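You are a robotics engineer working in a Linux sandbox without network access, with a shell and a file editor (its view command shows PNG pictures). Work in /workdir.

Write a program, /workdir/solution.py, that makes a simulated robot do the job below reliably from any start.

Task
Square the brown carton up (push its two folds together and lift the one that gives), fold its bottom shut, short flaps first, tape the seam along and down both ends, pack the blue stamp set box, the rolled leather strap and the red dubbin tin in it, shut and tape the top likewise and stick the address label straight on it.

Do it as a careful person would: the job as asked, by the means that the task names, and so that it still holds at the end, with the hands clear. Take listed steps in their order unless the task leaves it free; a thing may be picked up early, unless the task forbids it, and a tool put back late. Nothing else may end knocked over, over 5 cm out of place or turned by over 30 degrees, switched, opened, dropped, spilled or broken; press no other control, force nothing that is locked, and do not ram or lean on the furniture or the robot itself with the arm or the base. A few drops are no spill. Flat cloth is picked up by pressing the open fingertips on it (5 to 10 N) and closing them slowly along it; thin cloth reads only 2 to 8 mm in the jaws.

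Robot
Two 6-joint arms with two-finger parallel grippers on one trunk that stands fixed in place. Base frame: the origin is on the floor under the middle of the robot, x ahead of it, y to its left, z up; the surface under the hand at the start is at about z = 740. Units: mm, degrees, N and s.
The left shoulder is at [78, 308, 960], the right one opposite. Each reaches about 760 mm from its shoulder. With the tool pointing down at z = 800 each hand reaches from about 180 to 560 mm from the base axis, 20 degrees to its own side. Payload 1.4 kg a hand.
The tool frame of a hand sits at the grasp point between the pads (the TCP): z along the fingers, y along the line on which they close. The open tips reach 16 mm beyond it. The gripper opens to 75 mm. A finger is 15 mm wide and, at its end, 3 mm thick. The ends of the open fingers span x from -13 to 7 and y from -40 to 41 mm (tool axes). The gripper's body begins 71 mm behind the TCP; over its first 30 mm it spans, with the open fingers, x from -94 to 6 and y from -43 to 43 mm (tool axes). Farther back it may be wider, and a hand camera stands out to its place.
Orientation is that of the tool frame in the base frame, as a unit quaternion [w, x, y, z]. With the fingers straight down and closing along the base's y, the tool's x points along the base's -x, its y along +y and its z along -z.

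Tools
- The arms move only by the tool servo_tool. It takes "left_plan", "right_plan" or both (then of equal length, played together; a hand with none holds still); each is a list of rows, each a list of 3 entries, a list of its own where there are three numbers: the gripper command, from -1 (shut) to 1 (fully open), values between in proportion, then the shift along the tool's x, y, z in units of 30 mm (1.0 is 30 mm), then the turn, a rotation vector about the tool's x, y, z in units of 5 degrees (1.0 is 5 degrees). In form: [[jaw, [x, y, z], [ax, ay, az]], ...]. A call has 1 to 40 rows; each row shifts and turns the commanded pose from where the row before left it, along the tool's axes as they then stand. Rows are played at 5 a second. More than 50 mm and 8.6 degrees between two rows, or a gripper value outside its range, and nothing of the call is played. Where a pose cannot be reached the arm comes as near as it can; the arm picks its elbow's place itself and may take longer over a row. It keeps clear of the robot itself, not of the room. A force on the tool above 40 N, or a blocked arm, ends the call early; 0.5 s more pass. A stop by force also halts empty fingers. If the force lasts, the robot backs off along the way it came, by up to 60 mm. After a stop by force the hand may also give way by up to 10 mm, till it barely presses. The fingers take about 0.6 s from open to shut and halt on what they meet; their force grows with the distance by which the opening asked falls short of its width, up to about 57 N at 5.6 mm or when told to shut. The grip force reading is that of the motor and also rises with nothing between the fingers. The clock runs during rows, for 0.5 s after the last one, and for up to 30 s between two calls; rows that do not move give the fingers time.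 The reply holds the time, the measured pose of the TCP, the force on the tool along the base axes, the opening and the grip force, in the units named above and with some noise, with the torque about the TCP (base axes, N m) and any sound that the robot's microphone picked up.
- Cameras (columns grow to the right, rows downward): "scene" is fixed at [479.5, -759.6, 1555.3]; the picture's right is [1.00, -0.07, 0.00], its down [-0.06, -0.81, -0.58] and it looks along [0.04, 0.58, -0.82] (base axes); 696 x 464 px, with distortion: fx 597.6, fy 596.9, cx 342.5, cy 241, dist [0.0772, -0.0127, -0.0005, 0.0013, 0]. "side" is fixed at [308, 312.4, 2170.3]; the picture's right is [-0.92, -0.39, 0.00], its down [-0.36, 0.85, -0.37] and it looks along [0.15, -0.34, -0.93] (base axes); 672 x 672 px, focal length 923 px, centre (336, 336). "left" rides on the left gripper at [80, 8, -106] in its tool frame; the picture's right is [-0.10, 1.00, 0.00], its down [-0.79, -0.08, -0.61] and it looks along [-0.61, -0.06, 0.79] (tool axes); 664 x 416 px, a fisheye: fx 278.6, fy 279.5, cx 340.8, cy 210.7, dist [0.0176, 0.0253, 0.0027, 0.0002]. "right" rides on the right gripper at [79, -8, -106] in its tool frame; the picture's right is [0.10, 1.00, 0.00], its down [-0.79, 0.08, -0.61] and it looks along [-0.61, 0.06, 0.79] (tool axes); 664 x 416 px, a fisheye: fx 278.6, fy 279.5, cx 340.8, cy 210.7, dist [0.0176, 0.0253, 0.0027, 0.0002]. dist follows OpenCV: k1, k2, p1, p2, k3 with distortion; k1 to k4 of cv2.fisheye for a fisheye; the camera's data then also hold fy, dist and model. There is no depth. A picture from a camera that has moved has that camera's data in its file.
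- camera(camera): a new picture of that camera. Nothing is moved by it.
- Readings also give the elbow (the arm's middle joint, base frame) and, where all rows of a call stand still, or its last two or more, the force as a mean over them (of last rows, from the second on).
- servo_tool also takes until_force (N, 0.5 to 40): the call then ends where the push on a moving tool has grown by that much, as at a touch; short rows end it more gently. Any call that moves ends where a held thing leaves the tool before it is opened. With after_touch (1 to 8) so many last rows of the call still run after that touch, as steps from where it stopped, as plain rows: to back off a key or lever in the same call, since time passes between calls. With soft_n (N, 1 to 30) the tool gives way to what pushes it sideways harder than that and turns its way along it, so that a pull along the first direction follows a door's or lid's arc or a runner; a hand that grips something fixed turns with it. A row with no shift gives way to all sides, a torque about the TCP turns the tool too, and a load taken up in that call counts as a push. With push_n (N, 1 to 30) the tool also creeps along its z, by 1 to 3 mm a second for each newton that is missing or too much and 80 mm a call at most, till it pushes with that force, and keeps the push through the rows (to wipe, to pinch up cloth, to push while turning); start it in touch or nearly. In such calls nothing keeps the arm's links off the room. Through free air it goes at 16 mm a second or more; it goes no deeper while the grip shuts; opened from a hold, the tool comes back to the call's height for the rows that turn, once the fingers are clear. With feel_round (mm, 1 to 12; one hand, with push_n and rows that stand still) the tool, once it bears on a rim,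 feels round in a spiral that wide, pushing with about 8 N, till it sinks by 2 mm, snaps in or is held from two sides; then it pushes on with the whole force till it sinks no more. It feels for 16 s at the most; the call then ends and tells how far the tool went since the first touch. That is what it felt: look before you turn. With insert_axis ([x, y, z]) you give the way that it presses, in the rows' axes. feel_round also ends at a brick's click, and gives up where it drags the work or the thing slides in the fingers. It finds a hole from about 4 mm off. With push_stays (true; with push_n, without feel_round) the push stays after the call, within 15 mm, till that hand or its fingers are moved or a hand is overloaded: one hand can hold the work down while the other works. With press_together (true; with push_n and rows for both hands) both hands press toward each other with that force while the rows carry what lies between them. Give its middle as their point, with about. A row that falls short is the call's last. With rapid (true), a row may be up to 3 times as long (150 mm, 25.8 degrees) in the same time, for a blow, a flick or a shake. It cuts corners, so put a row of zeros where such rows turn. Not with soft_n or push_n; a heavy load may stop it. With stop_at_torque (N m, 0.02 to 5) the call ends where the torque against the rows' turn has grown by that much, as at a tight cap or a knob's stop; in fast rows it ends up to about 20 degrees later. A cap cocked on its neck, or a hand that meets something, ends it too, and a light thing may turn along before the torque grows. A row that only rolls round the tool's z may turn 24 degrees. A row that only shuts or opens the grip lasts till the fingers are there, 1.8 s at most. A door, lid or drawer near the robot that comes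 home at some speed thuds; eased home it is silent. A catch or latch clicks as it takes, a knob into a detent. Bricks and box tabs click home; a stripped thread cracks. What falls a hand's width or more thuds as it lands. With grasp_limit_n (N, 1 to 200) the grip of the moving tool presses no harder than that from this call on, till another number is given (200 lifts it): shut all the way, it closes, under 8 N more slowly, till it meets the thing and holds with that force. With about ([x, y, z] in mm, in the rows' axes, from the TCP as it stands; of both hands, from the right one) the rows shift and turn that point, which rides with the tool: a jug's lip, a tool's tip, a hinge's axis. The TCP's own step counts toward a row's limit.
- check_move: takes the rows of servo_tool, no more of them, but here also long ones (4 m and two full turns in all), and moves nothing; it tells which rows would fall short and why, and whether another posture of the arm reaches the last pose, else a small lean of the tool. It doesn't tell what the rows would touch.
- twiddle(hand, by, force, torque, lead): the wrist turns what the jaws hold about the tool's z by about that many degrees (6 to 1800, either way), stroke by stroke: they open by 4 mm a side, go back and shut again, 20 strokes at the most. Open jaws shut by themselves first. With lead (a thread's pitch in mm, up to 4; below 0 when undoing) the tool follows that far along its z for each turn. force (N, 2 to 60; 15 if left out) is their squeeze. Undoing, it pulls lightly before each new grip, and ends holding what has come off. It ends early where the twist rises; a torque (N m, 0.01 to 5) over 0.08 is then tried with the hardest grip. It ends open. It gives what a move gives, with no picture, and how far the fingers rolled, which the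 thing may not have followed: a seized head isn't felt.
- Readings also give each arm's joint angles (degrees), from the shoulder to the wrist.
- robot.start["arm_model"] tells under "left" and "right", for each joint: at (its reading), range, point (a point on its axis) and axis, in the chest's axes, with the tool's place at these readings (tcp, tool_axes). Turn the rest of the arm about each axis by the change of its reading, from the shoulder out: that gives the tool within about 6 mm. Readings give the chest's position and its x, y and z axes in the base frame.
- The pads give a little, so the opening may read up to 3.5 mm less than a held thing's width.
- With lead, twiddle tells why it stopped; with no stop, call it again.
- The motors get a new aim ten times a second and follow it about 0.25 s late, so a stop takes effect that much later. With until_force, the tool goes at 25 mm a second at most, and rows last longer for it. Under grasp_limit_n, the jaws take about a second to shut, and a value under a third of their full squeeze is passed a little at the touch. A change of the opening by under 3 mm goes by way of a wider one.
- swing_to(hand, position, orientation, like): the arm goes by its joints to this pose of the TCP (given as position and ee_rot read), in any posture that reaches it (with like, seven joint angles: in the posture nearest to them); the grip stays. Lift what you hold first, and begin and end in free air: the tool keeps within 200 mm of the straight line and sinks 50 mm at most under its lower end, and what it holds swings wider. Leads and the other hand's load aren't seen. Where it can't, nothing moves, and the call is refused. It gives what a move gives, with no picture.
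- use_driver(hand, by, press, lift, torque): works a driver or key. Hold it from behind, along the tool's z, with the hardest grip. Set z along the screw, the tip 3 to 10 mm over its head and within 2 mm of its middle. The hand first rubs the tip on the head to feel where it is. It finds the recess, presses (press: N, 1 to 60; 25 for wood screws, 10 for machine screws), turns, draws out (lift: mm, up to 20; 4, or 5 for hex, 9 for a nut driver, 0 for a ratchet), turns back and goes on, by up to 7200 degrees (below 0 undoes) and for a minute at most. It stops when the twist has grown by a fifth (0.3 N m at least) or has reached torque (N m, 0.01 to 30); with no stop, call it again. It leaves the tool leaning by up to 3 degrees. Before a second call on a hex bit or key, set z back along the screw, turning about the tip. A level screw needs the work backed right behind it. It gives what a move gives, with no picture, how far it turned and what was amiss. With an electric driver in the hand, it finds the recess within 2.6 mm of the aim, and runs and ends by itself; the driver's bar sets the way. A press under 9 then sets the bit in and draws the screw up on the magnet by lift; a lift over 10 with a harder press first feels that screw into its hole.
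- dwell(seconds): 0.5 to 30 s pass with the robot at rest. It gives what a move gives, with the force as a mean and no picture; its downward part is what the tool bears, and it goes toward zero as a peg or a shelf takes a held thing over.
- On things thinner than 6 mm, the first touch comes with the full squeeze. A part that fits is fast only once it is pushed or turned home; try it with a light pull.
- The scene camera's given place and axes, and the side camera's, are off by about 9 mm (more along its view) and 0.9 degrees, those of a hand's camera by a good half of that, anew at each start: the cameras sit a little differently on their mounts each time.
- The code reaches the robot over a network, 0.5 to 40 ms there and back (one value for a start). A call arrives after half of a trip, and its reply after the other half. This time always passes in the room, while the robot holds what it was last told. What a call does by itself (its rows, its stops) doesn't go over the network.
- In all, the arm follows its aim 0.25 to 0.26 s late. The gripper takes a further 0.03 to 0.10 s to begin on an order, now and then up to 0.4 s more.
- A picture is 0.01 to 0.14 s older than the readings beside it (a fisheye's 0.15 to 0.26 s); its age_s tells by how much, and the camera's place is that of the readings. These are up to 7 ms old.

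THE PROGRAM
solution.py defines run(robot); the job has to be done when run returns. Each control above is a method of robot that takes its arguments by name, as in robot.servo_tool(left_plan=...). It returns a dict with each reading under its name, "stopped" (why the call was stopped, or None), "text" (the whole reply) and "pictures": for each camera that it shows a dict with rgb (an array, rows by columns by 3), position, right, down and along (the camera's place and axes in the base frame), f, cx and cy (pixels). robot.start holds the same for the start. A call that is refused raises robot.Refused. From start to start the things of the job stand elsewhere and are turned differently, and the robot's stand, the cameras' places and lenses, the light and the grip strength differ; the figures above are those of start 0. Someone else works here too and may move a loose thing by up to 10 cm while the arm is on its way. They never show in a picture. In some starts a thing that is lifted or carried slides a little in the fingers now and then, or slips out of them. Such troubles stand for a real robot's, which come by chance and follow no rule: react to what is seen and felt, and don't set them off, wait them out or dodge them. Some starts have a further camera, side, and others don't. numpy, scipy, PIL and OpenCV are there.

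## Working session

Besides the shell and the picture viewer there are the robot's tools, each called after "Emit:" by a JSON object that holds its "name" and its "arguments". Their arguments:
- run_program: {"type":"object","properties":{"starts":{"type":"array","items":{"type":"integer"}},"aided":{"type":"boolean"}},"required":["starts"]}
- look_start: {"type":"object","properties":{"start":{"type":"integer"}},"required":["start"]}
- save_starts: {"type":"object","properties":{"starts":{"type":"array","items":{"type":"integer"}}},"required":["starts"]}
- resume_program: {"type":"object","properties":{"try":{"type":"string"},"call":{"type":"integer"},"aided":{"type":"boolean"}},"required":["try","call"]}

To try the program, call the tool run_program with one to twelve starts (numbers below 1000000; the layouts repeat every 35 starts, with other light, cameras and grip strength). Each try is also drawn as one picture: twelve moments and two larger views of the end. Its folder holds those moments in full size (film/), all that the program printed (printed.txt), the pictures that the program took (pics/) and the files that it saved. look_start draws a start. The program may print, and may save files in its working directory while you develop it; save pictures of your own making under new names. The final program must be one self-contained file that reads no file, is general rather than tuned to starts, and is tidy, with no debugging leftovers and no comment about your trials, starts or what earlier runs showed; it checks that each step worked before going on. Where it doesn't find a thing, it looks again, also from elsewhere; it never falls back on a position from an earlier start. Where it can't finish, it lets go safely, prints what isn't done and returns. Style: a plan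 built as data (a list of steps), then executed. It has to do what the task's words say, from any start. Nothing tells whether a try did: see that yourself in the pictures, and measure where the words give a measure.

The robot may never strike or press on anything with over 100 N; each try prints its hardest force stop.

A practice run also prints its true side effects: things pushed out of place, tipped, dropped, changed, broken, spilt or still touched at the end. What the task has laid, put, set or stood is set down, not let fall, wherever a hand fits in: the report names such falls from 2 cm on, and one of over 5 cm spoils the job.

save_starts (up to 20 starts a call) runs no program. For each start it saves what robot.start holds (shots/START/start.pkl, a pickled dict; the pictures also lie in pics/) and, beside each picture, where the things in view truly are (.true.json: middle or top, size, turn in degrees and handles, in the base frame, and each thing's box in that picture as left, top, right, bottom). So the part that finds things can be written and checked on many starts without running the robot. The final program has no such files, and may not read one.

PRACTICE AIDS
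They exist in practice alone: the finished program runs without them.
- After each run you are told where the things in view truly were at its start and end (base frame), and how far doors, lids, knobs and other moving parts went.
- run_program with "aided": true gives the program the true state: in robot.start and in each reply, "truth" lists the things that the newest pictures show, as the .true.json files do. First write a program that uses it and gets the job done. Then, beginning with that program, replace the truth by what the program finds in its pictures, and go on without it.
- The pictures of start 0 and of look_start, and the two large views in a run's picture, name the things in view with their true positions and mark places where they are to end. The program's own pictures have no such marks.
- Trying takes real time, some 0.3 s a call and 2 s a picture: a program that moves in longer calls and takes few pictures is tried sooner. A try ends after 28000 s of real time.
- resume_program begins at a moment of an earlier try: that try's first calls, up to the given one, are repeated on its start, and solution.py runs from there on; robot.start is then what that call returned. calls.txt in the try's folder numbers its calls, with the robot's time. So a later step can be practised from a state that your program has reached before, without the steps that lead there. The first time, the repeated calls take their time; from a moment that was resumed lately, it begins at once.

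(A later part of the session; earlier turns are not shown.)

View /workdir/v/a.png

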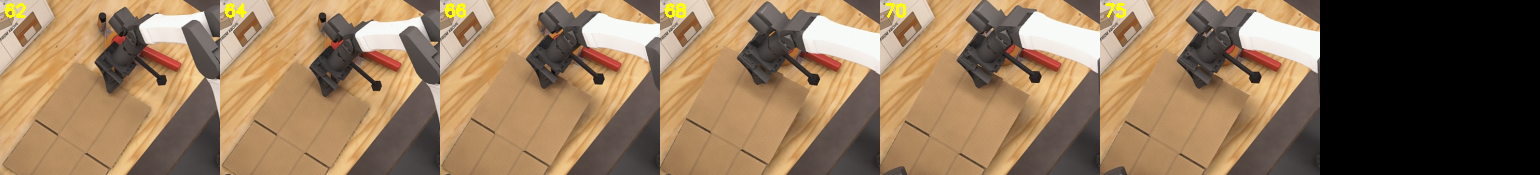

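```bash
cd /workdir && for r in 008 009 010; do echo == $r; cat runs/${r}_start1/printed.txt runs/${r}_start1/out.txt 2>/dev/null | cut -c1-170 | head -42 | tail -$([ $r = 010 ] && echo 34 || echo 6); done
```

```text
== 008
40 r [ 430.9 -169.   908. ] err [ 1.7 -8.  -3.5] [-2.2 -0.8  0.5] F [-0.6 -3.6  0. ] w 0.1 q [ 12  17 103  37  75  12] dq [-0.3  0.1  0.2 -0.1  1.7 -1.6]
  LOOK 42 ton [426 -52 743] yaw -82.0 tilt 1 babf=0 baw=85 fbf=1 lbf=0 ltf=0 lw=94 rbf=0 rtf=0 rw=94
MARK up 43
44 r [ 443.  -266.8  903.3] err [ 2.8 -1.4 -0.2] [-0.9 -0.4 -0.8] F [-2.2 -0.2 -0.6] w 0.1 q [ -4  20 101  41  69  -2] dq [ 0.2  0.  -0.1 -0.5  1.2  0.7]
  LOOK 46 ton [426 -54 742] yaw -83.0 tilt 0 babf=0 baw=119 fbf=1 lbf=0 ltf=0 lw=60 rbf=0 rtf=0 rw=60
  LOOK 49 ton [426 -54 742] yaw -83.0 tilt 0 babf=0 baw=119 fbf=1 lbf=0 ltf=0 lw=60 rbf=0 rtf=0 rw=60
== 009
  LOOK 69 ton [428 -55 742] yaw -82.0 tilt 0 babf=0 batf=0 baw=150 fbf=1 lbf=0 lw=29 rbf=0 rtf=0 rw=29 gun [ 474 -454  769] yaw 11.0 tilt 0
70 r [416.3 -50.5 833.5] err [-2.1  0.1  0.7] [0.2 0.6 0.9] F [-0.7  0.3  0.4] w 0.1 q [ 28  30 105  20  79  26] dq [-0.1  0.2 -0.5  1.  -0.9 -0.6]
  LOOK 71 ton [428 -55 742] yaw -82.0 tilt 0 babf=0 batf=0 baw=150 fbf=1 ftf=0 lbf=0 ltf=0 lw=29 rbf=0 rw=29
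72 r [ 450.7 -284.4  857.2] err [-0.7  0.9  1.2] [-0.2  0.8 -0.7] F [0.1 0.5 0.9] w 0.1 q [ -6  27 102  36  67  -7] dq [ 0.2  0.1 -0.5  0.8  0.6  0.9]
  LOOK 73 ton [428 -55 742] yaw -82.0 tilt 0 babf=0 batf=0 baw=150 fbf=1 lbf=0 lw=29 rbf=0 rtf=0 rw=29 gun [ 474 -454  769] yaw 11.0 tilt 0
  LOOK 75 ton [428 -55 742] yaw -82.0 tilt 0 babf=0 batf=0 baw=150 fbf=1 lbf=0 lw=29 rbf=0 rtf=0 rw=29 gun [ 474 -454  769] yaw 11.0 tilt 0
== 010
  LOOK 50 ton [ 429 -165  744] yaw -82.0 tilt 1 babf=0 baw=71 fbf=1 ftf=0 lbf=0 ltf=0 lw=108 rbf=0 rtf=0 rw=108
51 r [ 455.7 -419.   835.6] err [-1.9  0.2  0.2] [-0.2  0.8 -0.6] F [-2.2  1.3  1.5] w 0.1 q [-25  39  87  47  64 -27] dq [ 0.1 -0.1  0.1  0.3  0.6  0.7]
  LOOK 52 ton [ 431 -168  742] yaw -81.0 tilt 0 babf=0 baw=137 fbf=1 lbf=0 ltf=0 lw=43 rbf=0 rtf=0 rw=43 gun [ 474 -454  769] yaw 11.0 tilt 0
MARK  53
54 r [ 429.  -214.7  877.7] err [-1.5 -3.1 -1.5] [-0.5  0.3  0.7] F [ 2.1 -2.4  0.2] w 0.1 q [  4  20 107  34  70   1] dq [-0.3  0.4 -0.2  0.6  0.1 -1.2]
  LOOK 55 ton [ 432 -175  744] yaw -81.0 tilt 1 babf=0 batf=0 baw=52 fbf=1 lbf=0 ltf=0 lw=128 rbf=0 rtf=0 rw=128
56 r [ 462.1 -417.3  837.2] err [-0.8 -0.6  1.8] [-0.2  0.7 -0.5] F [-2.9  1.5  0.4] w 0.1 q [-24  40  84  48  63 -27] dq [ 0.   0.  -0.6  0.8  0.5  0.6]
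  LOOK 57 ton [ 435 -174  742] yaw -80.0 tilt 0 baw=121 fbf=1 ftf=0 lbf=0 ltf=0 lw=58 rbf=0 rtf=0 rw=58 gun [ 474 -454  769] yaw 11.0 tilt 0
MARK  58
59 r [ 434.6 -219.5  878.2] err [-0.6 -1.9 -1. ] [-0.3  0.1  0.9] F [ 2.1 -0.7  0.4] w 0.1 q [  3  21 105  35  69  -1] dq [-0.1  0.3 -0.3  0.5  0.  -1.1]
  LOOK 60 ton [ 435 -176  743] yaw -80.0 tilt 1 babf=0 batf=0 baw=53 fbf=1 lbf=0 ltf=0 lw=126 rbf=0 rtf=0 rw=126
61 l [376.7 165.2 887.7] err [7.3 1.9 1.4] [ 0.4 -1.2  1. ] F [ 0.2 -1.1 -1.2] w 0.0 q [ -4  14 143 -20  34  40] dq [-0.1  0.4 -0.3 -1.9  0.8  0.8]
62 r [ 432.9 -187.2  860.8] err [2.8 1.1 7.1] [ 0.7 -0.6  0.7] F [-1.3 -4.9 13.4] w 0.1 q [  8  22 109  28  70   5] dq [-0.2 -0.5 -0.9  0.8 -0.8 -0.5]
  LOOK 63 ton [ 437 -159  742] yaw -79.0 tilt 0 babf=0 batf=0 baw=45 fbf=1 ftf=0 lw=135 rbf=0 rtf=0 rw=135
64 r [ 469.2 -420.7  836.2] err [-2.1  1.4  0.8] [-0.2  0.7 -0.4] F [-2.6  1.9 -0.5] w 0.1 q [-24  42  81  50  63 -28] dq [ 0.2 -0.3  0.2  0.2  0.6  0.7]
  LOOK 65 ton [ 437 -159  742] yaw -79.0 tilt 0 baw=100 lbf=0 ltf=0 lw=79 rbf=0 rtf=0 rw=79 gun [ 474 -454  769] yaw 11.0 tilt 0
MARK  66
67 l [399.2 -27.4 753.6] err [-6.  -0.3 -0.7] [ 0.1  0.3 -1.1] F [-1.3  1.6  1.8] w 0.0 q [ 29  56 126 -62  59  67] dq [ 0.2 -0.1  0.5  0.2 -0.8 -0.6]
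68 r [ 437.7 -203.8  878.5] err [-0.3 -1.2 -0.7] [-0.5  0.2  0.8] F [ 2.4 -1.1 -0.3] w 0.1 q [  6  22 104  36  70   1] dq [-0.1  0.4 -0.6  0.8  0.1 -1.1]
  LOOK 69 ton [ 441 -166  744] yaw -79.0 tilt 1 babf=0 batf=0 baw=51 fbf=1 lbf=0 ltf=0 lw=128 rbf=0 rtf=0 rw=128
70 l [372.6 182.3 887.6] err [7.1 5.2 1.3] [ 0.3 -1.2  1.4] F [-0.2  0.4 -1.8] w 0.0 q [ -7  13 144 -17  32  37] dq [-0.7  0.2 -0.3 -1.5  0.5  0.5]
71 r [ 451.5 -137.2  851.3] err [23.4 14.4 29.9] [ 6.2 -5.5  0.4] F [-5.8 -9.5 35.3] w 0.1 q [ 13  25 110  16  67  11] dq [-0.7 -2.2 -1.3 -3.7 -4.8  1.1]
  LOOK 72 ton [ 465 -106  742] yaw -78.0 tilt 0 babf=0 baw=45 fbf=1 ftf=0 lbf=0 lw=135 rbf=0 rtf=0 rw=135
73 r [ 476.2 -405.6  836.8] err [-1.4  0.8  1.4] [-0.4  0.8 -0.4] F [-2.3  1.9  0. ] w 0.1 q [-22  42  80  50  64 -27] dq [ 0.3 -0.1 -0.1  0.5  0.7  0.7]
  LOOK 74 ton [ 459 -108  742] yaw -80.0 tilt 0 baw=92 lbf=0 ltf=0 lw=88 rbf=0 rtf=0 rw=88 gun [ 474 -454  769] yaw 11.0 tilt 0
MARK  75
76 l [428.5  22.2 755.2] err [-1.  -2.2  0.9] [-0.2  0.1 -0.6] F [-1.8  1.8  1.3] w 0.0 q [ 20  55 124 -57  50  62] dq [ 0.2 -0.  -0.4  0.7 -0.5 -0.2]
77 r [ 457.6 -154.2  881. ] err [-1.6 -2.6  1.8] [-0.3  0.1  0.9] F [ 0.3 -1.7  0.5] w 0.1 q [12 27 97 35 72  8] dq [-0.2 -0.1 -0.3  1.  -0.2 -1.2]
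  LOOK 78 ton [ 463 -121  745] yaw -81.0 tilt 1 babf=0 batf=0 baw=50 fbf=1 ftf=0 lbf=0 ltf=0 lw=129 rbf=0 rtf=0 rw=129
79 l [397.8 231.9 885.7] err [ 4.4  2.6 -0.6] [ 0.8 -0.8  1.2] F [-0.4  0.  -0.5] w 0.0 q [-15  20 130   4  27  21] dq [-0.1 -0.3  0.5 -2.6  0.9  1.6]
  !! [('stopped in row 11 (right hand)', 'the force on the tool passed its limit at 49 N (the readings are from after the stop); the commanded pose is now the measured on
80 r [482.5 -93.5 863.1] err [34.6 -5.8 78.6] [ 5.  -8.  -0.3] F [-1.5 -3.1  5.7] w 0.1 q [ 18  30 100  17  73  17] dq [-3.2 -8.4 -3.3  3.  -3.2 -1.5]
  LOOK 81 ton [494 -67 742] yaw -85.0 tilt 0 babf=0 baw=45 fbf=1 ftf=0 lbf=0 lw=135 rbf=0 rtf=0 rw=135
  !! [('stopped in row 5 (right hand)', 'the force on the tool passed its limit at 51 N (the readings are from after the stop); the commanded pose is now the measured one
```

```bash
cd /workdir; wc -l src/*.py; cat src/a_geo.py src/c_rig.py
```

```text
  217 src/a_geo.py
   47 src/b_cam.py
   12 src/build.py
  250 src/c_rig.py
  115 src/d_cal.py
   54 src/dry.py
    0 src/dry_extra.py
  212 src/e_see.py
  265 src/f_job.py
    1 src/g_job.py
    9 src/h_plan.py
   20 src/lib.py
   15 src/mont.py
   20 src/show.py
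   13 src/t1.py
   26 src/t_cal.py
   30 src/t_col.py
   15 src/t_col2.py
   17 src/t_lay.py
   24 src/t_orth.py
   24 src/t_see.py
   70 src/z_dev.py
 1456 total
"""Squares up a flat carton, shuts and tapes its bottom, packs it, shuts and tapes its top and labels it.

Units are mm, degrees and N. Poses are 4 x 4 matrices in the base frame; the helpers take whole arrays of them.
"""
import cv2
import numpy as np
from scipy.sparse.csgraph import shortest_path
from scipy.spatial.transform import Rotation

# ---------------------------------------------------------------------------------------------------- geometry

X, Y, Z = np.eye(3)
TABLE = 740.0


class Failed(Exception):
    """A step did not go as it should."""


def require(condition, complaint):
    if not condition:
        raise Failed(complaint)


def sin(deg):
    return np.sin(np.radians(deg))


def cos(deg):
    return np.cos(np.radians(deg))


def wrap(deg, period=360):
    return (deg + period / 2) % period - period / 2


def heading(v):
    return np.degrees(np.arctan2(v[..., 1], v[..., 0]))


def norm(v):
    return np.sqrt((v * v).sum(-1))


def unit(v):
    return v / (norm(v)[..., None] + 1e-12)


def vec(*parts):
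    return np.stack(np.broadcast_arrays(*parts), -1).astype(float)


def every(*choices):
    """All combinations of the choices, as one flat array for each."""
    return [a.ravel() for a in np.meshgrid(*choices, indexing='ij')]


def pose(p=(0, 0, 0), R=np.eye(3)):
    T = np.zeros(np.broadcast_shapes(np.shape(p)[:-1], np.shape(R)[:-2]) + (4, 4))
    T[..., :3, :3], T[..., :3, 3], T[..., 3, 3] = R, p, 1
    return T


def shift(x=0, y=0, z=0):
    return pose(vec(x, y, z))


def turn(axis, deg):
    k, deg = np.cross(np.eye(3), axis), np.asarray(deg)[..., None, None]
    return pose(R=np.eye(3) + sin(deg) * k + (1 - cos(deg)) * (k @ k))


def spot(x, y, z, yaw=0):
    return shift(x, y, z) @ turn(Z, yaw)


def origin(T):
    return T[..., :3, 3]


def yaw_of(T):
    return heading(T[..., :3, 0])


def inv(T):
    return np.linalg.inv(T)


def apply(T, p):
    """One point, or rows of points, carried by one pose or by many."""
    p = np.asarray(p, float)
    if p.ndim == 1:
        return T[..., :3, :3] @ p + origin(T)
    return p @ np.swapaxes(T[..., :3, :3], -1, -2) + origin(T)[..., None, :]


def nudge(T, x):
    """T shifted by x[:3] and turned about its own origin by the rotation vector x[3:]."""
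    return pose(origin(T) + x[..., :3], Rotation.from_rotvec(np.radians(x[..., 3:])).as_matrix() @ T[:3, :3])


def change(A, B):
    """The nudge that takes A to B."""
    return np.r_[origin(B) - origin(A), np.degrees(Rotation.from_matrix(B[:3, :3] @ A[:3, :3].T).as_rotvec())]


def aim(yaw=0, pitch=0, roll=0):
    """Tool axes that point down, tipped by pitch toward the heading yaw, and rolled."""
    return turn(Z, yaw) @ turn(Y, 180 - np.asarray(pitch)) @ turn(Z, roll)


def carry(T, balls):
    """Balls (x, y, z, radius) carried by poses."""
    p = apply(T, balls[:, :3])
    return np.concatenate([p, np.broadcast_to(balls[:, 3:], p.shape[:-1] + (1,))], -1)


def block(T, low, high):
    """A cuboid as the pose of its middle and its half sizes."""
    low, high = np.array(low, float), np.array(high, float)
    return T @ pose((low + high) / 2), (high - low) / 2


def off_blocks(balls, blocks):
    gap = np.inf
    for T, half in blocks:
        out = np.abs(apply(inv(T), balls[..., :3])) - half
        gap = np.minimum(gap, norm(np.maximum(out, 0)) + np.minimum(out.max(-1), 0))
    return gap - balls[..., 3]


def off_balls(a, b):
    return (norm(a[..., :, None, :3] - b[..., None, :, :3]) - b[..., None, :, 3]).min(-1) - a[..., 3]


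# -------------------------------------------------------------------------------------------------- arm model

FINGERTIP = np.array([-2.0, 0, 16])
BY_TIP = pose(-FINGERTIP)
FURNITURE = {'table': [block(np.eye(4), (150, -1000, 500), (1200, 1000, TABLE))],
             'shelf': [block(np.eye(4), (-300, -400, 800), (160, 400, 853))],
             'board': [block(np.eye(4), (690, -500, TABLE), (1000, -40, 1100))]}
FINGER_BALLS = np.array([(x, side * y, z, r, side) for x, y, z, r in (
    (-2, 2, 10, 6), (-5, 3, -10, 9), (-12, 3, -35, 14), (-15, 0, -60, 18), (-50, 0, -60, 18)) for side in (1, -1)], float)
PALM_BALLS = np.array([(x, y, -86, 22) for x in (-14, -44, -74) for y in (23, -23)]
                      + [(-44, 0, -125, 32), (80, 0, -106, 24), (40, 0, -112, 10)], float)


class Chain:
    """Kinematics of one arm, with joint angles counted from the posture in which the hand points straight ahead."""

    def __init__(self, model, chest):
        joints, neutral = [0, 1, 3, 4, 5, 6], np.array([0, 0, 90, 0, 90, 0])
        T, points, axes = chest, [], []
        for j, angle in zip(joints, neutral):
            point, axis = np.array(model['point'][j], float), unit(np.array(model['axis'][j], float))
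            points.append(apply(T, point))
            axes.append(T[:3, :3] @ axis)
            T = T @ pose(point) @ turn(axis, angle - model['at'][j]) @ pose(-point)
        p = np.array(points)
        sense = np.sign((np.array(axes) * [Z, Y, Y, Y, Z, X]).sum(1))
        self.limits = np.sort((np.array(model['range'])[joints].T - neutral) * sense, 0)
        self.base = np.r_[p[0, :2], p[1, 2]]
        self.offset, self.link = p[1, 0] - p[0, 0], p[4, 0] - p[3, 0]
        self.upper, self.fore = norm(p[2] - p[1]), norm(p[3] - p[2])
        self.crank = 90 - heading((p[3] - p[2])[::2])
        self.wrist = apply(turn(Y, -90), [p[4, 0], p[5, 1], p[5, 2]] - apply(T, model['tcp']))

    def frames(self, q):
        """The tool's pose, and a point on each joint's axis with that axis."""
        column = pose(self.base) @ turn(Z, q[..., 0])
        shoulder = column @ shift(self.offset) @ turn(Y, q[..., 1])
        elbow = shoulder @ shift(z=self.upper) @ turn(Y, q[..., 2] + self.crank)
        knuckle = elbow @ shift(z=self.fore) @ turn(Y, q[..., 3] - self.crank)
        wrist = knuckle @ shift(self.link) @ turn(Z, q[..., 4])
        links = np.stack([column, shoulder, elbow, knuckle, wrist, wrist], -3)
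        axes = np.einsum('...jab,jb->...ja', links[..., :3, :3], np.array([Z, Y, Y, Y, Z, X]))
        return wrist @ turn(X, q[..., 5]) @ turn(Y, 90) @ pose(-self.wrist), origin(links), axes

    def tool(self, q):
        return self.frames(q)[0]

    def joints(self, T):
        """Joint angles for tool poses; a pose beyond reach gives an elbow angle beyond its limit."""
        w = apply(T, self.wrist) - self.base
        azimuth = heading(w)
        R = turn(Z, -azimuth) @ T
        pitch = -heading(R[..., :3:2, 2])
        arm = vec(w[..., 2] + self.link * sin(pitch), norm(w[..., :2]) - self.link * cos(pitch) - self.offset)
        a, b = self.upper, self.fore
        bend = np.degrees(np.arccos(np.clip((norm(arm) ** 2 - a * a - b * b) / (2 * a * b), -1, 1)))
        lift = heading(arm) - heading(vec(a + b * cos(bend), b * sin(bend)))
        return vec(azimuth, lift, bend - self.crank, wrap(pitch - lift - bend + self.crank),
                   np.degrees(np.arcsin(np.clip(R[..., 1, 2], -1, 1))), heading(R[..., 1, 1::-1]))

    def slack(self, q):
        """Degrees left to the nearest joint limit or to a nearly stretched elbow."""
        return np.minimum(np.minimum(q - self.limits[0], self.limits[1] - q).min(-1), q[..., 2] + self.crank - 12)

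    def torques(self, q, loads=()):
        """Joint torques (N m) of the arm's own weight, and of forces at points of the tool."""
        T, at, axes = self.frames(q)

        def moment(place, force, last=6):
            return np.cross(axes, place[..., None, :] - at) @ force / 1000 * (np.arange(6) < last)
        own = (moment(at[..., 1:3, :].mean(-2), -14 * Z, 2) + moment(at[..., 2:4, :].mean(-2), -10 * Z, 3)
               + moment(at[..., 4, :], -5 * Z, 4) + moment(apply(T, (-44, 0, -110)), -9 * Z))
        return own, sum((moment(apply(T, point), force) for force, point in loads), 0 * own)

    def balls(self, q, width, held):
        """Balls that cover the fingers (first), what they hold, the hand and the forearm."""
        T, at, _ = self.frames(q)
        fingers = FINGER_BALLS[:, :4] + np.outer(FINGER_BALLS[:, 4], [0, width / 2, 0, 0])
        t = np.linspace(0, 1, 6)[:, None]
        arm = np.concatenate([at[..., 2:3, :] * (1 - t) + at[..., 3:4, :] * t, at[..., 4:5, :]], -2)
        radii = np.broadcast_to(np.array([40, 32, 30, 30, 32, 40, 42.0])[:, None], arm.shape[:-1] + (1,))
        return np.concatenate([carry(T, np.r_[fingers, held, PALM_BALLS]), np.concatenate([arm, radii], -1)], -2)
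from b_cam import *
# ----------------------------------------------------------------------------------------------------- motion

STIFFNESS = np.radians([300, 350, 280, 12, 12, 12])  # N m a degree
FRICTION = np.array([0.05, 0.27, 0.15, 0.68, 0.58, 1.0])  # degrees by which a moving joint trails
NOTHING = np.zeros((0, 4))
NO_FORCE = (np.zeros(3), FINGERTIP)
# An arm's flaws: nudge of its camera's mount (6), nudge of its base (6), joint offsets (6), degrees of give a N m (4).
USUAL_FLAWS = np.r_[np.zeros(18), 0.05, 0.0, 0.36, 0.75]
FLAW_SPREAD = np.r_[[5] * 3, [.5] * 3, [4] * 3, [.6] * 3, [1.0] * 3, [2.5] * 3, .1, .1, .3, .3]


class Arm:
    """One arm: where it is read, where it truly is, and what it was last told."""

    def __init__(self, name, reply):
        self.name = name
        self.chain = Chain(reply['arm_model'][name], pose(reply['chest position'], np.array(reply['chest axes']).T))
        self.flaws = USUAL_FLAWS
        self.opening, self.held, self.weight = 75.0, NOTHING, NO_FORCE
        self.read(reply)
        self.restart()

    def read(self, reply):
        w, x, y, z = reply[self.name + '_ee_rot']
        self.reading = pose(reply[self.name + '_position'], Rotation.from_quat([x, y, z, w]).as_matrix())
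        self.q = self.chain.joints(self.reading)
        self.width = reply[self.name + '_width']

    def restart(self):
        """Goes on from the reading, as the robot does after a stop."""
        self.command, self.push = self.reading, NO_FORCE
        self.trim, self.drag = np.zeros(6), np.zeros(6)
        self.goal = self.here

    def loads(self, push=None):
        force, point = push or self.push
        return [self.weight, (-force, point)]

    def stance(self, flaws):
        return nudge(pose(self.chain.base), flaws[6:12]) @ pose(-self.chain.base)

    def unread(self, q, loads, flaws):
        """The part of the joint angles that the motors do not read."""
        return flaws[12:18] + sum(self.chain.torques(q, loads)) * np.r_[0, flaws[18:], 0]

    def true_tool(self, q, loads, flaws):
        return self.stance(flaws) @ self.chain.tool(q + self.unread(q, loads, flaws))

    def true_camera(self, view, flaws):
        mount = inv(self.chain.tool(view.posture[0])) @ view.given
        return self.true_tool(*view.posture, flaws) @ mount @ nudge(np.eye(4), flaws[:6])

    @property
    def here(self):
        return self.true_tool(self.q, self.loads(), self.flaws)

    def joints(self, T, push=None):
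        """The joint readings at which the tool is truly at T."""
        true = self.chain.joints(inv(self.stance(self.flaws)) @ T)
        return true - self.unread(true - self.flaws[12:18], self.loads(push), self.flaws)

    def balls(self, q=None, opening=None):
        q = self.q if q is None else q
        true = q + self.unread(q, self.loads(), self.flaws)
        balls = self.chain.balls(true, self.width if opening is None else opening, self.held)
        balls[..., :3] = apply(self.stance(self.flaws), balls[..., :3])
        return balls

    def rows(self, path, push):
        """Rows that lead the tool along true poses, ahead of the joints' friction and their give under load."""
        q = self.joints(np.array([self.goal, *path]), push)
        share = np.minimum(np.arange(len(q)) / min(len(path), 5), 1)[:, None]
        old, new = (self.chain.torques(q, self.loads(p))[1] for p in (self.push, push))
        give = (old * (1 - share) + new * share) / STIFFNESS
        rows = []
        for k in range(1, len(q)):
            self.drag = np.clip(self.drag + (q[k] - q[k - 1]) / 0.5, -1, 1)
            self.trim = self.trim * np.exp(-norm(q[k] - q[k - 1]) / 30)
            angles = np.clip(q[k] - give[k] + self.drag * FRICTION + self.trim, *(self.chain.limits + [[.7], [-.7]]))
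            target = self.chain.tool(angles)
            step = change(np.eye(4), inv(self.command) @ target)
            parts = int(max(norm(step[:3]) / 49, norm(step[3:]) / 8.5)) + 1
            start = self.command
            for T in nudge(start, np.outer(np.arange(1, parts + 1) / parts, change(start, target))):
                step, self.command = change(np.eye(4), inv(self.command) @ T), T
                rows.append([self.opening / 37.5 - 1, list(step[:3] / 30), list(step[3:] / 5)])
        self.goal, self.push = path[-1], push
        return rows


class Rig:
    """Both arms and the cameras. Poses are true ones, and travel keeps clear of the blocks in room."""

    def __init__(self, robot):
        self.robot = robot
        self.left, self.right = self.arms = [Arm(name, robot.start) for name in ('left', 'right')]
        self.fixed = {name: np.zeros(6) for name in ('scene', 'side') if name in robot.start['pictures']}
        self.room = dict(FURNITURE)
        self.heard = ''
        self.random = np.random.default_rng(0)

    def other(self, arm):
        return self.right if arm is self.left else self.left

    def take(self, reply):
        for arm in self.arms:
            arm.read(reply)
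        self.heard += f" {reply.get('heard') or ''}"
        return reply

    def wait(self, seconds):
        self.take(self.robot.dwell(seconds=seconds))

    def play(self, paths, pushes=None, **options):
        """Leads arms along their paths together, a pose a row. A push is a force, or a force and a point of the tool."""
        pushes = {arm: (pushes or {}).get(arm, arm.push) for arm in paths}
        pushes = {arm: p if isinstance(p, tuple) else (p, FINGERTIP) for arm, p in pushes.items()}
        for arm, path in paths.items():
            require(arm.chain.slack(arm.joints(np.array(path))).min() > -1.5, f'the {arm.name} hand cannot reach')
        plans = {arm.name + '_plan': arm.rows(path, pushes[arm]) for arm, path in paths.items()}
        count = max(map(len, plans.values()))
        for rows in plans.values():
            rows += [[rows[-1][0], [0, 0, 0], [0, 0, 0]]] * (count - len(rows))
        for first in range(0, count, 40):
            reply = self.take(self.robot.servo_tool(**{k: rows[first:first + 40] for k, rows in plans.items()}, **options))
            trouble = reply['stopped'] or next((key for key in reply if 'out of reach' in key), None)
            if trouble:
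                for arm in paths:
                    arm.restart()
                raise Failed(f'the move was stopped: {trouble}')

    def move(self, goals, pushes=None, step=12, rows=1, settle=0, **options):
        """Moves arms in straight lines through their poses, by step mm a row."""
        goals = {**{arm: arm.goal for arm in pushes or {}}, **goals}
        goals = {arm: np.reshape(T, (-1, 4, 4)) for arm, T in goals.items()}
        paths = {arm: [arm.goal] for arm in goals}
        legs = max(map(len, goals.values()))
        for leg in range(legs):
            ways = {arm: change(paths[arm][-1], T[min(leg, len(T) - 1)]) for arm, T in goals.items()}
            count = max(max(norm(w[:3]) / step, norm(w[3:]) / min(step / 2, 6.5)) for w in ways.values())
            count = int(np.ceil(max(count, rows, 3 / legs if pushes else 1)))
            for arm, way in ways.items():
                paths[arm] += list(nudge(paths[arm][-1], np.outer(np.arange(1, count + 1) / count, way)))
        self.play({arm: path[1:] for arm, path in paths.items()}, pushes, **options)
        self.settle(goals, settle)

    def settle(self, arms, tries=2):
        """Trims the commands until the hands, in free air, are where they were sent."""
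        for _ in range(tries):
            off = [arm for arm in arms if norm(change(arm.here, arm.goal) * [1, 1, 1, 1.5, 1.5, 1.5]) > 1.8]
            for arm in off:
                error = arm.joints(arm.goal) - arm.q
                arm.trim = arm.trim + error
            if off:
                self.play({arm: [arm.goal] for arm in off})

    def jaws(self, openings, force=200):
        for arm, opening in openings.items():
            arm.opening = opening
        self.move({arm: arm.goal for arm in openings}, rows=4 if force == 200 else 7, grasp_limit_n=force)

    def clearance(self, arm, q, opening=None, touching=0, ignore=(), also=(), other=None):
        """The least gap of the arm to the room and the other arm; its first balls may be touching things."""
        balls = arm.balls(q, opening)
        blocks = [b for name, group in self.room.items() if name not in ignore for b in group] + list(also)
        other = self.other(arm).balls() if other is None else other
        gap = off_blocks(balls[..., touching:, :], blocks).min(-1)
        return np.minimum(gap, off_balls(balls, other).min(-1) - 12) if other.size else gap

    def rate(self, arm, paths, **context):
        """How comfortably the arm does each of some paths: under zero, it cannot."""
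        q = arm.joints(paths)
        slack = arm.chain.slack(q).min(-1)
        ease = np.minimum(1.5 * (slack - 2), 25)
        fit = slack > 0
        if fit.any():
            ease[fit] = np.minimum(ease[fit], self.clearance(arm, q[fit], **context).min(-1))
        return np.where(fit, ease, ease - 100)

    def choose(self, arm, paths, cost=0, **context):
        """The number of the path that suits the arm best."""
        ease = self.rate(arm, paths, **context)
        require(ease.max() > 0, f'the {arm.name} hand has no room to work')
        return np.argmax(np.where(ease > 0, ease - cost, -np.inf))

    def route(self, arm, goal, opening):
        """A way by the joints to the goal that keeps clear of everything, found on a random roadmap."""
        ends = arm.joints(np.array([arm.goal, goal]))
        require(arm.chain.slack(ends[1]) > 0, f'the {arm.name} hand cannot reach')
        weights = np.array([7, 7, 6, 4, 3, 1.5])
        end_gaps = np.minimum(self.clearance(arm, ends, opening), 22) - 3

        def free(q):
            wanted = (end_gaps + 0.1 * norm((q[:, None] - ends) * weights)).min(1)
            return self.clearance(arm, q, opening) > np.minimum(wanted, 20)

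        def line(a, b, step):
            return np.linspace(a, b, int(norm((b - a) * weights) / step) + 2)
        nodes, shut = ends, []
        for spread in (0, 12, 20, 30, 45):
            new = ends[0] + self.random.random((5 * spread, 1)) * (ends[1] - ends[0])
            new = new + self.random.normal(0, spread, new.shape) * [.6, .8, 1, 1.4, 1, 1]
            if spread:
                nodes = np.r_[nodes, new[(arm.chain.slack(new) > 3) & free(new)]]
            lengths = (norm((nodes[:, None] - nodes) * weights) + 30) ** (1.15 if spread else 1)
            for _ in range(150):
                for i, j in shut:
                    lengths[i, j] = lengths[j, i] = np.inf
                before = shortest_path(lengths, indices=0, return_predecessors=True)[1]
                if before[1] < 0:
                    break
                stops = [1]
                while stops[0]:
                    stops.insert(0, before[stops[0]])
                legs = list(zip(stops, stops[1:]))
                bad = [(i, j) for i, j in legs if not free(line(nodes[i], nodes[j], 18)).all()]
                if not bad:
                    return np.concatenate([line(nodes[i], nodes[j], 4)[1:] for i, j in legs])
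                shut += bad
        raise Failed(f'the {arm.name} hand finds no free way')

    def travel(self, arm, goal, opening=None, step=45, settle=0):
        """Takes a hand through free air to a pose, setting its opening on the way."""
        way = arm.true_tool(self.route(arm, goal, max(arm.width, opening or 0)), arm.loads(), arm.flaws)
        path = [arm.goal]
        for T in way[:-1]:
            d = change(path[-1], T)
            if max(norm(d[:3]) / (step - 5), norm(d[3:]) / 6) > 1:
                path.append(T)
        arm.opening = arm.opening if opening is None else opening
        self.play({arm: path[1:] + [goal]}, {arm: NO_FORCE})
        self.settle([arm], settle)

    def look(self, *arms, fixed=True):
        """Pictures from the cameras of these arms and from the fixed ones."""
        if arms:
            self.wait(0.5)
        views = []
        for source in [*arms, *(self.fixed if fixed else ())]:
            name = getattr(source, 'name', source)
            view = View(name, self.robot.camera(camera=name)['pictures'][name])
            if source in arms:
                view.posture = source.q, source.loads()
                view.T = source.true_camera(view, source.flaws)
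            else:
                view.T = nudge(view.given, self.fixed[name])
            view.arms = np.concatenate([arm.balls() for arm in self.arms])
            views.append(view)
        return views
```

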